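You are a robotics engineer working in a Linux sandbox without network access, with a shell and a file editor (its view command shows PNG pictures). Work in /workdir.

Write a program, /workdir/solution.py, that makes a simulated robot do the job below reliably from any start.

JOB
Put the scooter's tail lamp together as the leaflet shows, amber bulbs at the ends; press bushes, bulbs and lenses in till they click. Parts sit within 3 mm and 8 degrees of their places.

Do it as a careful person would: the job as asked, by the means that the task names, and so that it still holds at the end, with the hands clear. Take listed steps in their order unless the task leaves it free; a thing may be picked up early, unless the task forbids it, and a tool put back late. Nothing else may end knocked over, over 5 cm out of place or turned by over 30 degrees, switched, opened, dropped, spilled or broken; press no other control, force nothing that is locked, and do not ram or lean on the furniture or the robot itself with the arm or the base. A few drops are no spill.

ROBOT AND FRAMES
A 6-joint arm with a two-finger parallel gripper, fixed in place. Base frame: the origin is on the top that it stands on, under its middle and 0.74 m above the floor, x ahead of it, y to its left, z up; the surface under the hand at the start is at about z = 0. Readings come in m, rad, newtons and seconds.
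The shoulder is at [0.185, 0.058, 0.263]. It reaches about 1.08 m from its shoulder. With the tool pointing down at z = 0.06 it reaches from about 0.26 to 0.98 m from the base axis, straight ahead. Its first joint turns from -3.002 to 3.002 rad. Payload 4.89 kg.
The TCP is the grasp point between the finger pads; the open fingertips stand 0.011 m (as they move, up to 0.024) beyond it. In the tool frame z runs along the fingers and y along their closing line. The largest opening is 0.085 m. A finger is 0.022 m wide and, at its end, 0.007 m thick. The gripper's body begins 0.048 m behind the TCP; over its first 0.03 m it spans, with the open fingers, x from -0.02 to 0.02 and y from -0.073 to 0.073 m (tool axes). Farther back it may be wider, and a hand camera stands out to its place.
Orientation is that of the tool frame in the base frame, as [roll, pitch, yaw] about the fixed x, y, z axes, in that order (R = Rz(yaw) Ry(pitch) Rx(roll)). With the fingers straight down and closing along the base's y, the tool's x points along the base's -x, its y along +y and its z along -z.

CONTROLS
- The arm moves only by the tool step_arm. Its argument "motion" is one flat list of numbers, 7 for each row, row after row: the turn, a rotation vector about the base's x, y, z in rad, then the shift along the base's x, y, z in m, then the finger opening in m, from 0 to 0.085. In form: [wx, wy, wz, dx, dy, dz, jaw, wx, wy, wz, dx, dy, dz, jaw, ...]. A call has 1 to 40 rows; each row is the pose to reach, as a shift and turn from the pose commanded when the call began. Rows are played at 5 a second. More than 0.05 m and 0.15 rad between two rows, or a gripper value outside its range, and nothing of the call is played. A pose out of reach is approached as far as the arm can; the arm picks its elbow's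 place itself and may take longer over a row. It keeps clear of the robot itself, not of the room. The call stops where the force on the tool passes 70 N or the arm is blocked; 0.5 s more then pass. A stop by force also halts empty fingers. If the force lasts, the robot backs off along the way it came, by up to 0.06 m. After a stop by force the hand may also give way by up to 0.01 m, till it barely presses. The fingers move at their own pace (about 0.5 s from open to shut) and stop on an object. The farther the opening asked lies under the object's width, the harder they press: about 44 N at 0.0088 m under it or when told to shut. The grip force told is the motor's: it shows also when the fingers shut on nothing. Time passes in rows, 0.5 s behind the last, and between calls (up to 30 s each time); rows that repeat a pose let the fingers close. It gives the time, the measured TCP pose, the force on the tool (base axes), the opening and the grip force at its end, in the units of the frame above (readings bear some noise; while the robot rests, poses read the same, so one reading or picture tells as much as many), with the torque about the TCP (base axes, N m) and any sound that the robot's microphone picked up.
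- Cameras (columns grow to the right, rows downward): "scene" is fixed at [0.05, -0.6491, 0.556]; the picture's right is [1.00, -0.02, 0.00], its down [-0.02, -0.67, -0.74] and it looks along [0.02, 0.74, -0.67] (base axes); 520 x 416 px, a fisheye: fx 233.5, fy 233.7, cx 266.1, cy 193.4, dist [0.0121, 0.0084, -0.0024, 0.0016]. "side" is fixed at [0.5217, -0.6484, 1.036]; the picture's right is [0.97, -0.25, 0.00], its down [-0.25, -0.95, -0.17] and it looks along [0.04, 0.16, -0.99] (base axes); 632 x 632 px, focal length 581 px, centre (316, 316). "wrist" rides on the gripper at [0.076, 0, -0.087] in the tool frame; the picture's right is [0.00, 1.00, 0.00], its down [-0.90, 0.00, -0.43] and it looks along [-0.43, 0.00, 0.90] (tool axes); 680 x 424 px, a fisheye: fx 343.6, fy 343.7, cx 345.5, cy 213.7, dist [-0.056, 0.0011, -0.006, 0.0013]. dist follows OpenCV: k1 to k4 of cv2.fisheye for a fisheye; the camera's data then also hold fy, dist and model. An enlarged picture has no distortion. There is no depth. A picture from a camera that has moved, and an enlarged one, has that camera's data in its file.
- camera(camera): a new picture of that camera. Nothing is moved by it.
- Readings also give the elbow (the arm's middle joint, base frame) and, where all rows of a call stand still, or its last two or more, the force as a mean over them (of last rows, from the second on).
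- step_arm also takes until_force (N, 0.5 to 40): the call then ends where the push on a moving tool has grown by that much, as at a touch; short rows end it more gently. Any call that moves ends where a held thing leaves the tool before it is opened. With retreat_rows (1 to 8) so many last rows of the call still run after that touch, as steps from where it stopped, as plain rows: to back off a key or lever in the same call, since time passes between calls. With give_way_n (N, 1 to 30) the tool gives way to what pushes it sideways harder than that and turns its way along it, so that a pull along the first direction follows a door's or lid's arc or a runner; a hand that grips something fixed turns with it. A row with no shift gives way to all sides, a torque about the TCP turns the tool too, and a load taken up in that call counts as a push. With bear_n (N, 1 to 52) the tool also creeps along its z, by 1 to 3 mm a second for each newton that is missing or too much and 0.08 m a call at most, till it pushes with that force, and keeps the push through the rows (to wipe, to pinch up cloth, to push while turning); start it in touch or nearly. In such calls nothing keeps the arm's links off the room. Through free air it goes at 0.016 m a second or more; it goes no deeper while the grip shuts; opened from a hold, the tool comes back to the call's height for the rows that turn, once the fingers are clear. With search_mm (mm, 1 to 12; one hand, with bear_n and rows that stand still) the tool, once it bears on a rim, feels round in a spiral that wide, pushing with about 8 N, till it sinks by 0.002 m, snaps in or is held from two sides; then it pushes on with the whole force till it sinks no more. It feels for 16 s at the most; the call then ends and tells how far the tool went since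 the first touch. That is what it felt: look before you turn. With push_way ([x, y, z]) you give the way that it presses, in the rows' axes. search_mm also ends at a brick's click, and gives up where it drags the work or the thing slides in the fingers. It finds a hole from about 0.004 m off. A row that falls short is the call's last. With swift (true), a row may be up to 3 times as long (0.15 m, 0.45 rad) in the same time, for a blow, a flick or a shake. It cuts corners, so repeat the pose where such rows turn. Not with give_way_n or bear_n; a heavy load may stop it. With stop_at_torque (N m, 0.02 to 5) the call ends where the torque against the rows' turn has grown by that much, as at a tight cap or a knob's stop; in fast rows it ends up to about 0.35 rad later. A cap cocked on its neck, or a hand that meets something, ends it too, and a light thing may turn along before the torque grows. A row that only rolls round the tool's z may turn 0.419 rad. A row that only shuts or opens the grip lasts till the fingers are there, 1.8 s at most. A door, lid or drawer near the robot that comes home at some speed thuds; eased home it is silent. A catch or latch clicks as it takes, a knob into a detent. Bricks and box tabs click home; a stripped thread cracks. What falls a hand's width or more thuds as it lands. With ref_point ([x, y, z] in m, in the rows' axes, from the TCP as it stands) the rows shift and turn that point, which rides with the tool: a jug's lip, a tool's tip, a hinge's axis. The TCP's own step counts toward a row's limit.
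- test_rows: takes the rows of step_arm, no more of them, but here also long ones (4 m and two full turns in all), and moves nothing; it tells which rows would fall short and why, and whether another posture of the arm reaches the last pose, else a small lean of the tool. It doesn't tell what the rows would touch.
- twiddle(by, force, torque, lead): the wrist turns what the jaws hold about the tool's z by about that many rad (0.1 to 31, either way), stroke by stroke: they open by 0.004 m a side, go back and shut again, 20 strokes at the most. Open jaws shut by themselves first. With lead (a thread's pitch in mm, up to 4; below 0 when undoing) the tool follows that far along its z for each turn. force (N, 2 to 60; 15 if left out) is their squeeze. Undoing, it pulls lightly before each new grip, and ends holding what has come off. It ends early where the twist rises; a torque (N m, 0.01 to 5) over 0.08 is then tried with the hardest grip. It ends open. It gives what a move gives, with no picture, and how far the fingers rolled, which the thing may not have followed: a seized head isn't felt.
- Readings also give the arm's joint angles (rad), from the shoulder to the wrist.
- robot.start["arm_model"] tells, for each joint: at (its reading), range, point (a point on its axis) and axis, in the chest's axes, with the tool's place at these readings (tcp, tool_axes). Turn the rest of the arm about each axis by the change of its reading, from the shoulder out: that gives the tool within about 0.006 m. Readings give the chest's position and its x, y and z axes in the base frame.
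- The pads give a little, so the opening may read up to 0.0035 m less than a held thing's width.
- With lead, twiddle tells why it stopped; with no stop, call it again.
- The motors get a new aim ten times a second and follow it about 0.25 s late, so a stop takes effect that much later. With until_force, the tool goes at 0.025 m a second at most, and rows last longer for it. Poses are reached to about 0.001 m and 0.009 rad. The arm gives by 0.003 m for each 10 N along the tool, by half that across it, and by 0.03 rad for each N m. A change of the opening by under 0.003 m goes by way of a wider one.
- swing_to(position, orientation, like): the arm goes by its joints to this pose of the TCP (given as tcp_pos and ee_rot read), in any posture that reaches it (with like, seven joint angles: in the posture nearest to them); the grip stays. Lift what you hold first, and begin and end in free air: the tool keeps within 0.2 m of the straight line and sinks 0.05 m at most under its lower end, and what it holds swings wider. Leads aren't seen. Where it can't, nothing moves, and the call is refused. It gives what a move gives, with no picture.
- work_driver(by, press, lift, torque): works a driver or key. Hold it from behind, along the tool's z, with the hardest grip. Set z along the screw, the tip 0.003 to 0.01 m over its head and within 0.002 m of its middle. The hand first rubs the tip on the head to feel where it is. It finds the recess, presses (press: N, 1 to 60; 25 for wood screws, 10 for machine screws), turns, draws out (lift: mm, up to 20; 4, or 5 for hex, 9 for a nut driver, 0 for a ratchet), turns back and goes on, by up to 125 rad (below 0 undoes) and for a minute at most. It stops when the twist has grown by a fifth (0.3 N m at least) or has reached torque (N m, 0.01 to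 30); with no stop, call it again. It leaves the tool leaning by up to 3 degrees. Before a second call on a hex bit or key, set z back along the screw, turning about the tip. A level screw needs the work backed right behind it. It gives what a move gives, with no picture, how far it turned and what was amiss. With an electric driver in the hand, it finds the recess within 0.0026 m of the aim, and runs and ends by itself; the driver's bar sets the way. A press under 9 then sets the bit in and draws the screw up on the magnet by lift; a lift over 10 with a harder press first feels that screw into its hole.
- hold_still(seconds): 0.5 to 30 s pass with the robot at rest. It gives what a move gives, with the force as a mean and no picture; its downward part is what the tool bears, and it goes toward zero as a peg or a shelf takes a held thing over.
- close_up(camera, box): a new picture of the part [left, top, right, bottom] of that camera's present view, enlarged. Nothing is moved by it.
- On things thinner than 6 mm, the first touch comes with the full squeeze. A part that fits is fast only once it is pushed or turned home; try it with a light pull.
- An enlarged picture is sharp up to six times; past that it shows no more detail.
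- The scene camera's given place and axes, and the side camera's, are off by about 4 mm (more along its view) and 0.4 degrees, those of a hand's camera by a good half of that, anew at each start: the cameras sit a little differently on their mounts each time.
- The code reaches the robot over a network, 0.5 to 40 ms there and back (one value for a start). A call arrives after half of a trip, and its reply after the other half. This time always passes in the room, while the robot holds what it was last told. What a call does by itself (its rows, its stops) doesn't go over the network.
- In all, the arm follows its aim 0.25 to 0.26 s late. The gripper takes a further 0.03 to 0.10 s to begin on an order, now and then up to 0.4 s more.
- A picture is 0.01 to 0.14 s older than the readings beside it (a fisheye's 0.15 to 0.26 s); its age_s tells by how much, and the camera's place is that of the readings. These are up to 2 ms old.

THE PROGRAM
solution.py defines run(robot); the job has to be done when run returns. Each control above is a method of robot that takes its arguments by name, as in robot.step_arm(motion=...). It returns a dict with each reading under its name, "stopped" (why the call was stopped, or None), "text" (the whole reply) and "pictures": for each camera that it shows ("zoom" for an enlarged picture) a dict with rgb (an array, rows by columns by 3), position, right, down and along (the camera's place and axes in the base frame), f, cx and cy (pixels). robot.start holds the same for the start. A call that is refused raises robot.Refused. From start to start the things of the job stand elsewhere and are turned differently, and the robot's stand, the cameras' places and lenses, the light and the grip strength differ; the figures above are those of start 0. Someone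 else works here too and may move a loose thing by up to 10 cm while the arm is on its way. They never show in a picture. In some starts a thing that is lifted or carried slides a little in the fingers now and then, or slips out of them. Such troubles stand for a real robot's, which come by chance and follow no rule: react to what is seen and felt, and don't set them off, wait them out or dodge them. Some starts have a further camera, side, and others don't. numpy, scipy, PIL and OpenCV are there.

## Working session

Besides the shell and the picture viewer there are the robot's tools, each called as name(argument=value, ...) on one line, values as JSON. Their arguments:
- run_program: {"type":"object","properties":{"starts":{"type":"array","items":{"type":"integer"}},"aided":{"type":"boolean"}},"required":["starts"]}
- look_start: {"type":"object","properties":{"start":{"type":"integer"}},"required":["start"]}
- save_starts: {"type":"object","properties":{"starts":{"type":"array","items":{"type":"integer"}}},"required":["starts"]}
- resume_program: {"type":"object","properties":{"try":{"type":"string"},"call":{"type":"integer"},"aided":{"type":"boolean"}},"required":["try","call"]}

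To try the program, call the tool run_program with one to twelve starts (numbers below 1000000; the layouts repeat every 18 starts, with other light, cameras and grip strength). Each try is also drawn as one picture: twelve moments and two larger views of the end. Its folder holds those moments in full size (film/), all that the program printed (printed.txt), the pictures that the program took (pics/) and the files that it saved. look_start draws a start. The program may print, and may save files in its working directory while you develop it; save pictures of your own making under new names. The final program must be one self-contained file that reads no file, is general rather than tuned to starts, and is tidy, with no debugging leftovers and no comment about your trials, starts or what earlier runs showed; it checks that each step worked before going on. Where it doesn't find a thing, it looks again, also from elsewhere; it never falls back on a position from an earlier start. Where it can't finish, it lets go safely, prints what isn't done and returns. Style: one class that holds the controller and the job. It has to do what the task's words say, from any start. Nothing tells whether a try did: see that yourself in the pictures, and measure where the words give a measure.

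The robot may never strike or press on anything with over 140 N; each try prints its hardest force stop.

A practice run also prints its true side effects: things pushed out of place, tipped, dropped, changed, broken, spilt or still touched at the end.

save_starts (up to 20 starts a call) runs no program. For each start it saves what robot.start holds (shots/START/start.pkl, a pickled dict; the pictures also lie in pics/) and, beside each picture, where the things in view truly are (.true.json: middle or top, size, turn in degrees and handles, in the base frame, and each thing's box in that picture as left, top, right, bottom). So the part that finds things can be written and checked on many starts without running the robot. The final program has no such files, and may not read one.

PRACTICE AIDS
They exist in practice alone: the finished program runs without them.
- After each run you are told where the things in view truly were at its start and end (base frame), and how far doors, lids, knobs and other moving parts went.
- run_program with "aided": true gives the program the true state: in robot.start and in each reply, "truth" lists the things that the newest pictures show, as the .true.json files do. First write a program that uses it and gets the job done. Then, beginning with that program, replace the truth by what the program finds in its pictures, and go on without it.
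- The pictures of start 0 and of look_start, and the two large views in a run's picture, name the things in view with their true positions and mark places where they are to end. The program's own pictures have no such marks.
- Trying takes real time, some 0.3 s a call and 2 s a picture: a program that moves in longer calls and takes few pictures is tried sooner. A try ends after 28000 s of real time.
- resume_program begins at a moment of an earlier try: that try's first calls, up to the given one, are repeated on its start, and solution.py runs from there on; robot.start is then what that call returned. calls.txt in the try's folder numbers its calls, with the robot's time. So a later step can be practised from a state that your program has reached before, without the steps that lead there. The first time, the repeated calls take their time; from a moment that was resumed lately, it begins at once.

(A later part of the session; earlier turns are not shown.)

```bash
cd /workdir; sed -n 1000,1370p solution.py
```

```text
        balls = hand_balls(opening)
        if held:
            points = along_edges(body_of(held)[::5 if is_round(held.kind) else 1])
            balls = np.concatenate([balls, np.pad(points, ((0, 0), (0, 1)))])
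        posture = self.posture(poses, spare)
        gaps = np.full(len(poses), -1.0)
        if posture.reached.any():
            poses, wrist = poses[posture.reached], posture.wrist[posture.reached]
            hand = clearance(self.layers, in_tool_frames(poses, balls[:, :3])) - balls[:, 3]
            gaps[posture.reached] = np.minimum(hand.min(1), clearance(self.layers[:-1], wrist[None])[0] - 0.085)
        return gaps

    def wrist_turn(self, poses):
        return abs(self.posture(poses).last - self.reply["joint angles"][-1])

    def unwound(self, goal):
        """The goal with its heading counted the way round that the last joint can turn."""
        here, there = self.posture(self.pose), self.posture(goal)
        expected = wrap(there.first - here.first) - (there.last - self.reply["joint angles"][-1])
        return np.r_[goal[:3], self.pose[3] + expected + wrap(goal[3] - self.pose[3] - expected), goal[4:]]

    def motion_to(self, poses):
        """The rows that lead through poses; their turns count on past half a revolution."""
        axes, spin, rows = tool_axes(self.pose), np.zeros(3), []
        for pose in poses:
            short = turn_between(axes, tool_axes(pose))
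            spin = min(short, short - 2 * np.pi * unit(short), key=lambda way: norm(way - spin))
            rows += [*self.frame @ spin, *self.frame @ (pose - self.pose)[:3], self.jaw]
        return [float(value) for value in rows]

    def play(self, poses, **options):
        """Moves through poses and counts the clicks that are heard. Gives the reason if the move was stopped."""
        for first in range(0, len(poses), 20):
            if first and norm((poses[first - 1] - self.pose)[:3]) > 0.008:
                return "the arm fell short"
            self.read(self.robot.step_arm(motion=self.motion_to(poses[first:first + 20]), **options))
            heard = self.reply.get("heard", "")
            self.clicks += heard.count("snap") - heard.count("pop")
            if self.reply["stopped"]:
                return self.reply["stopped"]
        return None

    def stay(self, rows, **options):
        return self.play([self.pose] * rows, **options)

    def line(self, goal, length=0.04, **options):
        goal = np.r_[goal[:3], self.pose[3] + wrap(goal[3] - self.pose[3]), goal[4:]]
        return self.play(np.vstack([steps(self.pose, goal, length), goal]), **options)

    def settle(self, goal, within=0.0006):
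        for _ in range(3):
            if apart(goal, self.pose) > within or abs(goal[2] - self.pose[2]) > 1.5 * within:
                self.line(goal, 0.01)

    def rise(self, height):
        goal = raised(self.pose, height)
        for _ in range(2):
            if not self.line(goal, 0.008):
                break

    def set_jaw(self, opening):
        self.jaw = float(np.clip(opening, 0, WIDEST))
        self.stay(3)

    def route(self, goal, opening, above):
        """The bends of the lowest clear way to a goal: up, across (toward the lamp first, if need be) and down."""
        ends = np.array([self.pose, self.unwound(goal)])
        balls = hand_balls(opening)
        beside_walls = sample(self.layers[-1], cells_of(in_tool_frames(ends, balls[:, :3]))) - balls[:, 3]
        needed = np.clip(beside_walls.min() - 0.002, -0.003, 0.005)
        for ceiling, inward in ((0.13, 0), (0.2, 0.1), (0.34, 0), (0.34, 0.1), (0.34, 0.25)):
            for height in np.arange(0.03, ceiling, 0.01):
                high = ends.copy()
                high[:, 2] = np.maximum(ends[:, 2] + [0, above], height)
                inner = high.copy()
                way = [0, -0.06] - high[:, :2]
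                inner[:, :2] += unit(way) * np.minimum(norm(way), inward)[:, None]
                bends = [ends[0], high[0], inner[0], inner[1], high[1], ends[1]]
                poses = steps_through(bends[1:-1], 0.012, 0.1)
                if (self.posture(poses, 0).reached.all()
                        and self.room(raised(poses, -0.007), opening, self.held, 0).min() > needed):
                    tested = self.robot.test_rows(motion=self.motion_to(steps_through(bends, 0.1, 0.3)[-40:]))
                    if "fall short" not in tested["text"]:
                        return bends
                    break
        return None

    def first_way(self, goals, opening, above=0.0):
        """Of goals in order of preference, the number of the first that a way leads to, and that way."""
        left = np.arange(len(goals))
        for _ in range(10):
            if len(left):
                bends = self.route(goals[left[0]], opening, above)
                if bends:
                    return left[0], bends
                left = left[norm(wrap(goals[left] - goals[left[0]]) * [8, 8, 8, 1, 2, 2]) > 0.35]
        raise Hemmed("there is no clear way")

    def back_off(self):
        """Takes the hand up and in over the lamp's front, where it is free to turn."""
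        self.rise(max(0.2 - self.pose[2], 0))
        self.line(np.r_[0, -0.1, self.pose[2:]], 0.02)
        self.play(steps(self.pose, self.unwound(np.r_[self.pose[:3], 0, 0, 0]), 0.02))

    def travel(self, goals, opening=None):
        """Goes to the first of some poses that a way leads to; the fingers take a new opening once they have risen."""
        goals, opening = np.reshape(goals, (-1, 6)), self.jaw if opening is None else opening
        number, bends = self.first_way(goals, opening)
        if opening != self.jaw:
            self.rise(bends[1][2] - self.pose[2])
            self.set_jaw(opening)
            bends = bends[1:]
        legs = [np.vstack([steps(a, b, 0.04 if apart(a, b) > 0.001 else 0.02), b])
                for a, b in zip(bends, bends[1:]) if norm(b - a) > 0.001]
        stopped = self.play(np.vstack(legs + [bends[-1]]))
        self.mind_grip()
        if stopped or norm((self.pose - bends[-1])[:3]) > 0.012:
            raise Setback("a move ended early")
        return goals[number]

    # ------------------------------------------------------------ looking

    def view_of(self, reply, name):
        picture = reply["pictures"][name]
        u, _, vt = np.linalg.svd(np.array([picture["right"], picture["down"], picture["along"]]))
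        view = Record(rgb=picture["rgb"].astype(np.float32), position=(picture["position"] - self.origin) @ self.frame,
                      axes=u @ vt @ self.frame, f=np.array([picture["f"], picture.get("fy", picture["f"])]),
                      centre=np.array([picture["cx"], picture["cy"]]), dist=picture.get("dist"),
                      tcp=self.pose[:3], tool=tool_axes(self.pose), opening=self.reply["opening"])
        return remounted(view, self.mount_error)

    def zoom(self, target, width):
        """An enlarged picture of about `width` around a point."""
        camera = self.camera
        local = (target - self.pose[:3]) @ tool_axes(self.pose)
        half = min(camera.f[0] * np.arctan(width / 2 / norm(local - camera.position)), camera.size.min() / 2)
        middle = np.clip(project(camera, local), half, camera.size - half)
        box = np.r_[middle - half, middle + half].tolist()
        view = self.view_of(self.robot.close_up(camera="wrist", box=box), "zoom")
        return view if self.tint is None else with_tones(view, self.tint)

    def viewpoints(self, target, distance, headings, pitches):
        """Poses whose camera looks at a target from a distance, its view pitched up from straight down."""
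        camera = self.camera
        squint = np.arctan2(-camera.axes[2, 0], camera.axes[2, 2])
        poses = np.array([[0, 0, 0, heading, pitch - squint, 0] for heading in headings for pitch in pitches])
        poses[:, :3] = target - tool_axes(poses) @ (camera.position + distance * camera.axes[2])
        return poses

    def look_at(self, target, distance, width, others=()):
        """A picture of a place from as nearly above as there is room for, and from well aside of other views."""
        headings, pitches, stretches = np.arange(24) * np.pi / 12, (0, 0.2, 0.45, 0.6, 0.8, 1.0), (1, 1.25, 1.6)
        poses = np.concatenate([self.viewpoints(target, distance * more, headings, pitches) for more in stretches])
        along = tool_axes(poses) @ self.camera.axes[2]
        cost = np.arccos(-along[:, 2].clip(-1, 1)) + 0.15 * self.wrist_turn(poses)
        cost += 2 * np.repeat(np.arange(len(stretches)), len(headings) * len(pitches))
        for other in others:
            cost += 8 * np.maximum(0.45 - np.arccos((along @ other.axes[2]).clip(-1, 1)), 0)
        self.travel(ranked(poses, cost, self.room(raised(poses, -0.008), WIDEST) > 0.008), WIDEST)
        view = self.zoom(target, width)
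        self.signs += bench_signs(view)
        return view

    def pairs_of_views(self, target, width):
        """A close picture of a place from above, paired in turn with pictures from different sides."""
        views = [self.look_at(target, self.NEAR, width)]
        for _ in range(3):
            views.append(self.look_at(target, self.NEAR, width, views))
            yield [views[0], views[-1]]

    def rechart(self, without=None):
        """Brings the heights up to date with what is known, leaving out the part that is being taken."""
        parts = self.loose + self.seated
        self.bench = chart(self.signs, parts)
        heights = self.bench.heights
        if without and without.kind.family == "bush" and without.position[2] > 0.003:
            heights = np.where(self.bench.wood, np.minimum(heights, REST_TOP), heights)
        heights = with_parts(heights, [part for part in parts if part is not without])
        self.layers = distance_layers(heights, self.bench.walls)

    # ------------------------------------------------------------ the lamp

    def swing(self, goal):
        self.play(np.vstack([steps(self.pose, self.unwound(goal), 0.04), goal, goal]))

    def over(self, target, distance, pitch):
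        """The pose that looks down at a target from the robot's side."""
        return self.viewpoints(target, distance, [np.arctan2(*(target - self.arm.shoulder)[1::-1])], [pitch])[0]

    def scan(self):
        """Swings over the bench, high up, till a look from above bears out what seems to be the lamp.
        Gives its middle and yaw, and the wide pictures."""
        def glance(goal, target):
            self.swing(goal)
            views.append(self.view_of(self.robot.camera(camera="wrist"), "wrist"))
            found = lamp_candidates(self.zoom(target, 0.65), target[:2] - 0.45, target[:2] + 0.45, 0.001)
            return [(middle, yaw) for _, middle, yaw in found if norm(middle - foot) < 0.9][:1]

        foot, views = self.arm.shoulder * [1, 1, 0], []
        headings = np.arange(-1.05, 1.1, 0.35) * (1 if self.pose[1] < foot[1] else -1)
        self.line(raised(self.pose, 0.36 - self.pose[2]))
        for distance in (0.72, 0.52, 0.9):
            for heading in headings:
                way = about_z(heading)[:, 0]
                lookout = np.r_[foot + 0.42 * way + 0.36 * UP, heading, distance - 0.62, 0]
                for place, _ in glance(lookout, foot + distance * way):
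                    for middle, yaw in glance(self.over(place, 0.47, 0.25), place):
                        if norm(middle - place) < 0.07:
                            return middle, yaw, views
            headings = headings[::-1]
        raise Setback("the lamp was not found")

    def take_frame(self, middle, yaw, views):
        """Reckons from the lamp's frame from now on, and charts the bench anew from the views."""
        turned = about_z(yaw)
        self.origin, self.frame = self.origin + self.frame @ middle, self.frame @ turned
        self.read(self.reply)
        for view in views:
            view.position, view.tcp = (view.position - middle) @ turned, (view.tcp - middle) @ turned
            view.axes, view.tool = view.axes @ turned, turned.T @ view.tool
        self.signs = sum(bench_signs(with_tones(view, self.tint)).astype(np.uint16) for view in views)
        self.rechart()

    def find_lamp(self):
        """Finds the lamp, then measures its place and the camera's mounting error from several sides."""
        middle, yaw, wide = self.scan()
        self.tint = bench_tint(wide[-1], middle)
        self.swing(self.over(middle + UP * SOCKET_TOP, 0.34, 0.3))
        close = [self.zoom(middle + UP * SOCKET_TOP, 0.3)]
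        found = lamp_candidates(close[0], middle[:2] - 0.15, middle[:2] + 0.15, 0.0005)
        middle, yaw = found[0][1:] if found else (middle, yaw)
        self.take_frame(middle, facing_lugs(close[0], middle, yaw), wide + close)
        sides = ((1.57, 0.44, 0.19), (0.8, 0.8, 0.24), (0, 0.44, 0.22), (-1.57, 0.44, 0.19), (-2.3, 0.3, 0.22))
        for aside in (0, 0.4, -0.4):
            for heading, pitch, distance in sides:
                poses = self.viewpoints(UP * SOCKET_TOP, distance, heading + aside + np.array([0, 0.3, -0.3]), [pitch])
                with suppress(Setback):
                    self.travel(poses[self.room(poses, WIDEST) > 0.012])
                    close.append(self.zoom(UP * SOCKET_TOP, 0.2))
            middle, yaw, error, misfit = calibrate(close, np.zeros(3), 0.0)
            if len(close) >= 5 and misfit < 1:
                self.mount_error = error
                self.take_frame(middle, yaw, [remounted(view, error) for view in wide + close])
                return
        raise Setback("the lamp could not be measured")

    # ------------------------------------------------------------ knowing where the parts are

    def wanted(self):
        return [kind for kind in KINDS if sum(part.kind is kind for part in self.seated) < len(kind.seats)]

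    def forget(self, part):
        self.loose = [other for other in self.loose if other is not part]

    def believe(self, part):
        """Takes a part into the list of loose ones, unless a better match lies in its way."""
        def overlaps(other):
            reach = 0.4 * sum(max(thing.kind.size[1], 0.022) for thing in (part, other))
            return apart(middle_of(part), middle_of(other)) < reach

        rivals = [other for other in self.loose if overlaps(other)]
        if all(other.score < part.score for other in rivals):
            self.loose = [other for other in self.loose if not overlaps(other)] + [part]

    def notice(self, view, around, radius):
        """Takes note of the wanted parts that a view shows on the bench."""
        for kind in self.wanted():
            for part, *_ in spot_parts(view, kind, around, radius):
                middle = middle_of(part)
                on_bench = sample(self.bench.bench.astype(np.float32), cells_of(middle)[None, None])[0, 0] > 0.5
                likely = part.score > (0.78 if kind.line else 0.5)
                if on_bench and likely and not is_over_lamp(middle) and not is_among(part, self.seated):
                    self.believe(part)

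    def search(self, around, radius, kind=None, distance=FAR):
        """Looks over the bench within `radius` of a place: all of it, or till a part of the given kind shows."""
        open_cells = (apart(GRID, around) < radius) & (abs(apart(GRID, self.shoulder()) - 0.66) < 0.46)
        known = [id(part) for part in self.loose]
        for _ in range(16):
            self.rechart()
            open_cells &= self.bench.in_front
            left = cv2.blur((open_cells & (self.bench.bench | self.bench.unseen)).astype(np.float32), (100, 100))
            if left.max() < 0.03 or any(part.kind is kind and id(part) not in known for part in self.loose):
                break
            worth = np.where(open_cells, left * (1 - 0.7 * apart(GRID, self.pose)), -1)
            target = GRID.reshape(-1, 3)[worth.argmax()].astype(float)
            open_cells &= norm(GRID - target) > 0.06
            try:
                view = self.look_at(target, distance, 0.45)
            except Setback:
                continue
            self.rechart()
            self.notice(view, target, 0.17)
            in_sight = sample(view.sight, project(view, GRID + UP * 0.012), 0.0) > 0.5
            open_cells &= ~(shaped(in_sight, cv2.MORPH_ERODE, 0.036) & (abs(GRID - target).max(-1) < 0.17))
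        self.rechart()

    def examine(self, kind, around, radius):
        """Looks closely at a place from several sides. Gives the loose part of a kind that lies there, or None."""
        for views in self.pairs_of_views(around, kind.size[0] + 2 * radius + 0.03):
            part = locate(kind, views, around, radius, self.seated)
            if part:
                part = along_rest(views[0], part) if is_on_rest(part) else part
                part.score += 1
                self.believe(part)
                return part
        return None

    def examine_known(self, kind, near=None):
        """Examines the loose parts of a kind one by one, the likeliest first, and searches around any that is gone."""
        def promise(part):
            return min(part.score, 0.8) + 0.3 * part.axes[2, 2] - norm(middle_of(part) - self.pose[:3])

        def is_open(part):
            return (part.kind is kind and sum(norm(middle_of(part) - place) < 0.015 for place in empty) < 2
                    and (near is None or apart(middle_of(part), near) < 0.15))

        empty = []
        while len(empty) < 6 and any(map(is_open, self.loose)):
            self.rechart()
            guess = max(filter(is_open, self.loose), key=promise)
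            self.forget(guess)
            yield self.examine(kind, middle_of(guess), 0.025)
            empty.append(middle_of(guess))
            self.search(empty[-1], 0.15, kind)

    def looks_for(self, kind):
        """Looks ever more widely for a part of a kind, first for one that has just gone astray.
        Yields what each close look finds."""
        self.rechart()
        last = self.last_seen
        if last is not None and all(apart(middle_of(part), last) > 0.01 for part in self.loose):
            yield self.examine(kind, np.r_[last[:2], WOOD_TOP], 0.06)
            if abs(last[0]) < 0.15 and 0.02 < abs(last[1]) < 0.09:
                yield self.examine(kind, np.r_[last[0], 0, SOCKET_TOP], 0.06)
            self.search(last, 0.15, kind)
            yield from self.examine_known(kind, last)
        yield from self.examine_known(kind)
        self.search(np.zeros(3), 0.45, kind)
        yield from self.examine_known(kind)
        places = [] if self.dropped_at is None else ring(0.07, WOOD_TOP, 5) + self.dropped_at * [1, 1, 0]
        for place in [*places, *(np.array([x, 0, SOCKET_TOP]) for x in (ENDS[0], 0, ENDS[1]))]:
            with suppress(Hemmed):
                yield self.examine(kind, place, 0.06)
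        self.search(np.zeros(3), 0.6, kind, 0.26)
        yield from self.examine_known(kind)

    def find(self, kind):
        """A loose part of a kind with its exact pose."""
        part = next(filter(None, self.looks_for(kind)), None)
        if part is None:
            raise Lost(f"no {kind.name} was found")
        return part

    # ------------------------------------------------------------ taking hold

    def grasps(self, part, leans, span):
        """The ways to grip a span of a part with the given leans that leave room for the hand."""
        handling = HANDLING[part.kind.family]
        plain, by_rim = leans == [0] and is_upright(part), span < part.kind.size[1]
        offsets = [0, 0.002, -0.002] + ([] if plain else [0.0045, -0.0045])
        offsets += [0.01, -0.01] if by_rim or hides_rim(part) else []
        depths = (0.0045, 0.0) if by_rim else (handling.depth,) if plain else (handling.depth, 0.0025)
        options = itertools.product(holds_on(part, span, plain), leans, offsets, depths)
        *contact, heading, roll, skew, cost, lean, offset, depth = np.array([(*way, *more) for way, *more in options]).T
        depth = np.minimum(depth, contact[2] - 0.0008)
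        turns = Rotation.from_euler("ZXY", np.column_stack([heading, roll, -lean]))
        poses = np.column_stack([*contact, turns.as_euler("ZYX") * [1, -1, 1]])
        pads = np.column_stack([offset, 0 * offset, fingertip(span) - depth - abs(skew) * span / 2])
        poses[:, :3] -= (tool_axes(poses) @ pads[..., None])[..., 0]
        cost += 0.1 * self.wrist_turn(poses) + abs(lean) + abs(roll) + 2 * by_rim
```

```bash
cd /workdir; sed -n 1370,1721p solution.py
```

```text
        cost += 0.1 * self.wrist_turn(poses) + abs(lean) + abs(roll) + 2 * by_rim
        cost += 150 * abs(offset) + 200 * (handling.depth - depth)
        for failed in self.failed_grasps:
            cost += 3 * (norm(wrap(poses - failed) * [8, 8, 8, 1, 1, 1]) < 0.3)
        enters = tool_axes(poses)[..., 2] @ part.axes[:, 2] < (-0.6 if by_rim else np.inf)
        closed = np.where(enters & self.posture(raised(poses, 0.045)).reached, self.room(poses, span), -1)
        found = []
        for spare, extra in ((0.013, 0), (0.008, 0.4)):
            gaps = np.minimum(closed, self.room(poses, span + spare))
            costs = cost + extra + 350 * np.maximum(0.006 - gaps, 0)
            found += [Record(pose=poses[i], span=span, opening=span + spare, cost=costs[i])
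                      for i in np.nonzero(gaps > 0.0005)[0]]
        return found

    def choose_grasp(self, part):
        """A grasp from which the part can be put in, or else one for setting it down where it is easier to take."""
        self.rechart(without=part)
        width, resting_costs = part.kind.size[1], {}
        for leans in ([0], LEANS) if is_upright(part) and len(self.failed_grasps) < 3 else (LEANS,):
            grasps = self.grasps(part, leans, width)
            if part.kind.line and leans is LEANS:
                grasps += self.grasps(part, leans, 2 * part.kind.line)
            for grasp in grasps if leans is LEANS else []:
                held = squared_up(seen_from(grasp.pose, part))
                key = tuple(np.round(np.r_[held.position * 1000, held.axes[:, 2] * 30]))
                if key not in resting_costs:
                    resting_costs[key] = resting_pose(held, grasp.span)[0]
                grasp.cost += resting_costs[key]
            grasps = sorted((grasp for grasp in grasps if np.isfinite(grasp.cost)), key=lambda grasp: grasp.cost)
            with suppress(Setback):
                lifted = np.array([raised(grasp.pose, 0.002) for grasp in grasps])
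                return grasps[self.first_way(lifted, width + 0.013, 0.045)[0]]
        return None

    def mind_grip(self):
        """Notices a part that has left the fingers."""
        if not self.held:
            return
        felt_to_leave = "left the tool" in (self.reply["stopped"] or "")
        give = 0.001 if felt_to_leave else min(HANDLING[self.held.kind.family].squeeze - 0.0012, 0.004)
        if self.reply["opening"] < self.span - min(give, self.span / 2):
            self.last_seen = self.dropped_at = middle_of(carried_at(self.pose, self.held))
            self.held = None
            raise Setback("it slipped out of the fingers")

    def pick(self, part, grasp):
        """Takes hold of a part, after a last look from just above it."""
        kind, self.span, by_rim = part.kind, grasp.span, grasp.span < part.kind.size[1]
        lowest_finger = (finger_points(grasp.opening) @ tool_axes(grasp.pose).T)[:, 2].min() + grasp.pose[2]
        above = top_of(part) + 0.016 - lowest_finger
        self.rechart()
        start = self.travel(drawn_back(grasp.pose, above), grasp.opening)
        view = self.zoom(middle_of(part), kind.size[0] * 1.3 + 0.03)
        now = fit_part(part, [view], (0.003, 0.003, 1e-5, 1e-4, 1e-4, 0.05))
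        if now.score < 0.5 or norm(middle_of(now) - middle_of(part)) > 0.003:
            raise Setback("it is no longer where it was")
        self.settle(start)
        if (self.line(drawn_back(grasp.pose, 0.004), 0.005, until_force=5)
                or self.line(grasp.pose, 0.002, until_force=5)):
            if self.pose[2] - grasp.pose[2] > 0.002:
                self.line(start, 0.008)
                raise Setback("a finger met something")
        else:
            self.settle(grasp.pose, 0.001)
        if kind.family == "seal":
            # The pad that arrives first tips a seal, so it is centred and freed again before it is gripped.
            self.set_jaw(self.span + 0.0002)
            self.set_jaw(self.span + 0.0035)
            if middle_of(part)[2] < 0.0035 or by_rim:
                self.line(raised(self.pose, -0.004), 0.0005, until_force=1.5)
        self.set_jaw(self.span - HANDLING[kind.family].squeeze)
        self.forget(part)
        if is_on_bench(part):
            self.signs[2] += block_of(body_of(part)) > 0
        self.held = seen_from(self.pose, part) if by_rim else pinched(seen_from(self.pose, part))
        self.mind_grip()
        self.rechart()
        self.rise(0.012)
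        self.mind_grip()

    def look_in_hand(self):
        """Measures how the part sits in the fingers now."""
        expected = carried_at(self.pose, self.held)
        view = self.zoom(middle_of(expected), expected.kind.size[0] * 1.3 + 0.03)
        tool = tool_axes(self.pose)
        steady = fit_part(expected, [view], (0.002, 0.0003, 1e-5, 1e-4, 1e-4, 1e-4), tool, (0.002, 0.001))
        slides = [moved(expected, np.r_[tool @ [x, 0, z], 0, 0, 0])
                  for x in (0, -0.006, 0.006) for z in (0, 0.006, 0.012)]
        fits = [fit_part(guess, [view], (0.005, 0.0005, 0.005, 0.01, 0.2, 0.01), tool) for guess in slides]
        free = max(fits, key=lambda fit: fit.score - 10 * norm(fit.position - expected.position))
        best = free if free.score > steady.score + 0.21 and free.score > 0.6 else steady
        if best.score > 0.5:
            self.held = squared_up(seen_from(self.pose, best))

    def let_go(self):
        """Opens a little, draws the fingers up clear of the part and gives the part as it was left."""
        part, self.held = carried_at(self.pose, self.held), None
        self.set_jaw(self.span + 0.008)
        self.rise(0.025)
        self.last_seen = middle_of(part)
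        return part

    def free_spots(self, kind):
        """Places on the bench, the handiest first, where a part can stand and be taken from straight above."""
        spots = GRID[::10, ::10].reshape(-1, 3).astype(float)
        spots = spots[self.layers[0][::10, ::10].ravel() > kind.size[0] / 2 + 0.04]
        ways = sum(self.room(poses_over(spots, 0.04, quarter * np.pi / 2), WIDEST) > 0.012 for quarter in range(4))
        usable = (ways >= 3) & (abs(apart(spots, self.shoulder()) - 0.62) < 0.22)
        return ranked(spots, norm(spots - self.pose[:3]) + 0.5 * norm(spots), usable)[:150]

    def set_down(self):
        """Puts the held part on a free spot of the bench, upright if the hand allows."""
        self.look_in_hand()
        _, pose = resting_pose(self.held, self.span)
        if pose is None:
            pose = raised(self.pose * [0, 0, 1, 0, 1, 1], -bottom_of(carried_at(self.pose, self.held)))
        spots, angles = self.free_spots(self.held.kind), np.arange(12) * np.pi / 6
        poses = np.reshape([np.r_[spot + about_z(angle) @ pose[:3], pose[3] + angle, pose[4:]]
                            for spot in spots for angle in angles], (-1, 6))
        usable = self.room(raised(poses, 0.015), self.jaw + 0.015) > 0.012
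        cost = apart(poses, self.pose) + 0.5 * norm(poses[:, :2]) + 0.03 * self.wrist_turn(poses)
        for lean in () if is_upright(carried_at(pose, self.held)) else (0.8, -0.8):
            cost += self.room(poses_over(poses, 0.05, poses[:, 3], lean), self.jaw + 0.015) < 0.012
        goal = raised(self.travel(raised(ranked(poses, cost, usable), 0.015)), -0.015)
        self.line(raised(goal, 0.003), 0.004, until_force=4)
        self.line(raised(goal, -0.003), 0.0008, until_force=2.5)
        self.mind_grip()
        part = self.let_go()
        part.score = 2.0
        self.believe(part)

    def shifts_to_the_open(self, part):
        """Level shifts that take a part past its neighbours, those that leave it easiest to grip first."""
        edge, middle = along_edges(body_of(part)), middle_of(part)
        layer = self.layers[0 if is_on_bench(part) else np.searchsorted(LEVELS, bottom_of(part)) + 1]
        shifts = np.concatenate([ring(length, 0, 24) for length in (0.02, 0.04, 0.06)])
        gaps = np.array([sample(layer, cells_of(edge + shifts[:, None] * share)) for share in np.linspace(0, 1, 7)])
        from_things = sample(self.layers[0], cells_of(edge + shifts[:, None])).min(1)
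        from_walls = sample(np.minimum(self.layers[-4], self.layers[-1]), cells_of(middle + shifts)[None])[0]
        beyond_reach = apart(middle + shifts, self.shoulder()) - 0.85
        worth = np.minimum(from_things, 0.02) + np.minimum(from_walls, 0.11) - np.maximum(beyond_reach, 0)
        unhindered = (gaps > np.minimum(gaps[0] - 0.001, 0.004)).all((0, 2))
        return ranked(shifts, 0.1 * norm(shifts) - worth, unhindered)

    def tips_on(self, point):
        """Poses, the most upright first, that have the lowest corner of the closed fingertips at a point."""
        leans, rolls = (0, 0.25, 0.4, 0.5, 0.6, 0.7, 0.8), (0, 0.25, -0.25, 0.5, -0.5, 0.7, -0.7)
        poses = np.pad(list(itertools.product(np.arange(48) * np.pi / 24, leans, rolls)), ((0, 0), (3, 0)))
        axes = tool_axes(poses)
        tips = np.column_stack([-np.sign(axes[:, 2, :2].round(3)) * [0.011, 0.0075], np.full(len(poses), fingertip(0))])
        poses[:, :3] = point - (axes @ tips[..., None])[..., 0]
        cost = poses[:, 4] + 1.5 * abs(poses[:, 5]) + 0.05 * self.wrist_turn(poses)
        return ranked(poses, cost, self.room(raised(poses, 0.006), 0) > 0.003)[:300]

    def drag(self, part):
        """Draws a part toward the open with the closed fingertips, behind a round one and on top of any other.
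        Tells whether there was a way to."""
        if is_over_lamp(middle_of(part)):
            return False
        on_top, rakes = self.tips_on(np.r_[middle_of(part)[:2], top_of(part)]), is_round(part.kind)
        for shift in self.shifts_to_the_open(part):
            poses = shifted(on_top, -0.008 * unit(shift)) if rakes else on_top
            low = raised(poses, -0.004 if rakes else 0.006)
            passed = [raised(poses, 0.03), low, shifted(low, shift / 2), shifted(low, shift)]
            usable = np.minimum.reduce([self.room(stage, 0) for stage in passed]) > 0.003
            if usable.any():
                self.rechart()
                start = self.travel(raised(poses[usable], 0.012), 0)
                self.line(raised(start, -0.017 if rakes else -0.04), 0.002, until_force=2.5)
                bearing = {} if rakes else {"bear_n": 4, "push_way": [0, 0, -1]}
                self.line(shifted(self.pose, shift), 0.003, **bearing)
                self.rise(start[2] + 0.01 - self.pose[2])
                part.position = part.position + 0.8 * shift
                self.last_seen = middle_of(part)
                return True
        return False

    # ------------------------------------------------------------ putting in

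    def clicks_due(self):
        return sum(HANDLING[part.kind.family].clicks for part in self.seated)

    def feel_in(self, goal, width):
        """Lowers the held part into its seat, feeling round where it bears on the rim. Tells whether it went in."""
        handling, clicks = HANDLING[self.held.kind.family], self.clicks
        to_rim = handling.rim - handling.release

        def is_in():
            self.mind_grip()
            return self.clicks > clicks if handling.clicks else self.pose[2] - goal[2] < 0.0045

        if not self.line(raised(goal, to_rim + 0.003), 0.005, until_force=4):
            self.settle(raised(goal, to_rim + 0.003))
        self.mind_grip()
        if not handling.clicks:
            self.line(raised(goal, 0.0015), 0.0012, until_force=1.5)
        for _ in range(3):
            before = self.pose
            if not is_in():
                self.stay(8, bear_n=handling.push, search_mm=width, push_way=[0, 0, -1])
            if before[2] - self.pose[2] < 0.0015:
                break
        return is_in() or self.pose[2] - goal[2] < (0.3 * to_rim if handling.clicks else 0.0055)

    def put_in(self, seat):
        """Brings the held part into its seat, with the fingers where there is room for them, and lets it go there."""
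        family = self.held.kind.family
        seat, hover = np.r_[seat[:2], HANDLING[family].release], HANDLING[family].hover - HANDLING[family].release
        headings = np.array([0, np.pi]) + (np.pi / 2 if family == "bush" else 0)
        poses = np.array([pose_holding(self.held, seat, heading) for heading in headings])
        gaps = self.room(raised(poses, 0.004), self.jaw + 0.008)
        cost = 0.1 * self.wrist_turn(poses) - 300 * np.minimum(gaps, 0.002)
        self.travel(raised(ranked(poses, cost, gaps > -1), hover))
        heading = headings[abs(wrap(headings - self.pose[3])).argmin()]
        for width in (2, 4, 6):
            self.look_in_hand()
            goal = pose_holding(self.held, seat, heading)
            if np.hypot(goal[4], goal[5]) > 0.25:
                raise Setback("it sits askew in the fingers")
            self.settle(raised(goal, hover), 0.001)
            if self.feel_in(goal, width):
                self.let_go()
                return
            self.rise(goal[2] + hover - self.pose[2])
            self.mind_grip()
        raise Setback("it would not go in")

    def measure_seat(self, ideal):
        """How the part in or on a seat lies; None if none is seen there."""
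        hanging = [moved(ideal, np.r_[UP * 0.003 - way * 0.002, np.cross(way, UP) * 0.09]) for way in ring(1, 0, 8)]
        on_rim = [moved(ideal, np.r_[shift, 0, 0, 0]) for shift in ring(0.004, 0.006, 8)]
        guesses, fits = [ideal] + hanging + on_rim, []
        for views in self.pairs_of_views(middle_of(ideal), ideal.kind.size[0] + 0.05):
            fits += [fit_part(guess, views, ON_SEAT, reaches=(0.002, 0.0015, 0.001)) for guess in guesses]
            part = max(fits, key=lambda fit: fit.score - 5 * norm(fit.position - ideal.position))
            if part.score > 0.83:
                break
        return part if part.score > 0.65 else None

    def touch_top(self, part, opening, force):
        """Brings the fingertips down on a part till they bear with a force. Gives the pose that they came from."""
        top = np.r_[middle_of(part)[:2], top_of(part) + fingertip(opening)]
        poses = np.array([[*top, quarter * np.pi / 2, 0, 0] for quarter in range(0, 4, 2 if opening else 1)])
        self.rechart()
        start = self.travel(raised(ranked(poses, self.wrist_turn(poses), self.posture(poses).reached), 0.016), opening)
        self.settle(raised(start, -0.012))
        self.line(raised(start, -0.024), 0.001, until_force=force)
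        return start

    def press(self, part):
        """Presses on a part's top with the closed fingertips."""
        start = self.touch_top(part, 0, HANDLING[part.kind.family].push)
        self.rise(start[2] - self.pose[2])

    def nudge(self, part, ideal):
        """Slides a part that hangs on its collar toward its place, with a fingertip bearing on each side of its rim."""
        way = (middle_of(ideal) - middle_of(part)) * [1, 1, 0]
        way -= 0.0015 * unit(part.axes[:, 2] * [1, 1, 0]) * (part.axes[2, 2] < 0.9993)
        start = self.touch_top(part, part.kind.size[1] - 0.0045, 2)
        goal = shifted(self.pose, way)
        self.play(np.vstack([steps(self.pose, goal, 0.0006)] + [goal] * 5), bear_n=3, push_way=[0, 0, -1])
        self.rise(start[2] - self.pose[2])

    def confirm(self, ideal):
        """Whether a part is home in its seat: heard to click, or seen there. Helps one that is nearly home."""
        clicks = HANDLING[ideal.kind.family].clicks
        for attempt in range(5):
            if clicks and self.clicks > self.clicks_due():
                return True
            part = self.measure_seat(ideal)
            if part is None:
                return False
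            if is_home(part, ideal) and (attempt >= 2 or not clicks):
                return True
            if clicks and apart(middle_of(part), middle_of(ideal)) > 0.0025:
                break
            if clicks:
                self.press(part)
            else:
                self.nudge(part, ideal)
        self.believe(part)
        return False

    def count_in(self, ideal):
        """Counts a part as done, and presses again on any that was heard to come loose."""
        self.seated.append(ideal)
        family = ideal.kind.family
        for part in self.seated[::-1]:
            if self.clicks < self.clicks_due() and part.kind.family == family and HANDLING[family].clicks:
                with suppress(Setback):
                    self.press(part)
        self.clicks = self.clicks_due()

    def fit_one(self, kind, seat):
        """Brings one part of a kind to a seat, starting over from a new look after any setback."""
        ideal = Record(kind=kind, position=np.array(seat), axes=np.eye(3))
        self.last_seen, self.failed_grasps = None, []
        for _ in range(16):
            try:
                left_at_seat = self.last_seen is not None and apart(self.last_seen, ideal.position) < 0.01
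                if self.held:
                    self.set_down()
                elif left_at_seat and self.confirm(ideal):
                    return self.count_in(ideal)
                part = self.find(kind)
                self.last_seen = middle_of(part)
                if is_home(part, ideal):
                    self.forget(part)
                    return self.count_in(ideal)
                grasp = self.choose_grasp(part)
                if (grasp is None or (kind.family == "lens" and grasp.cost > 2.5)) and self.drag(part):
                    continue
                if grasp is None:
                    raise Setback("there is no way to grip or move it")
                self.failed_grasps.append(grasp.pose)
                self.pick(part, grasp)
                self.failed_grasps.pop()
                if abs(grasp.pose[4:]).max() < 0.15 and is_upright(part) and grasp.span == kind.size[1]:
                    self.put_in(ideal.position)
            except Lost:
                raise
            except (Setback, self.robot.Refused) as setback:
                print(f"{kind.name}: {setback}; trying again")
                if isinstance(setback, Hemmed):
                    self.back_off()
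        raise Setback(f"the {kind.name} could not be put in")

    def withdraw(self):
        """Puts down whatever is still held and takes the hand well up."""
        for step in ([self.set_down] if self.held else []) + [lambda: self.rise(max(0.18 - self.pose[2], 0))]:
            try:
                step()
            except (Setback, self.robot.Refused):
                if self.held:
                    self.line(raised(self.pose, -self.pose[2]), 0.004, until_force=3)
                    self.let_go()

    def work(self):
        tasks = [(kind, seat) for kind in KINDS for seat in kind.seats]
        try:
            self.find_lamp()
            self.search(np.zeros(3), 0.42)
            for kind, seat in tasks:
                self.fit_one(kind, seat)
            print("The lamp is put together.")
        except (Setback, self.robot.Refused) as setback:
            print(f"Stopped: {setback}. Not in place:", ", ".join(kind.name for kind, _ in tasks[len(self.seated):]))
        self.withdraw()


def run(robot):
    LampAssembler(robot).work()
```

```bash
cd /workdir; tail -c 200 src/40_parts.py | cat -A | tail -3; head -3 src/50_bench.py | cat -A | cut -c1-80; printf '\n\n' | cat - src/50_bench.py > tmp/x && mv tmp/x src/50_bench.py; dev/build.sh final; diff solution.py tmp/final_1055.py; python3 dev/lint.py | grep -v "shadows\|unused local"; grep -n "open(\|truth\|start [0-9]\|trial\|debug\|#D" solution.py; grep -n -B3 "^# ------" solution.py | grep -c '^[0-9]*-$'; cp solution.py tmp/final_1200.py
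```

```text
$
    ways = [part, changed(part, axes=part.axes @ about_z(np.pi / 2))]$
    return min(ways, key=wood_under_sides) if is_square(part.kind) else part$
# ---------------------------------------------------------------- the bench and
# The bench is charted as heights on a level grid around the lamp.$
$
1723 solution.py
840,841d839
< 
< 
unused __init__
unused run
long 0
1315:        def is_open(part):
1503:    def shifts_to_the_open(self, part):
1532:        for shift in self.shifts_to_the_open(part):
14
```

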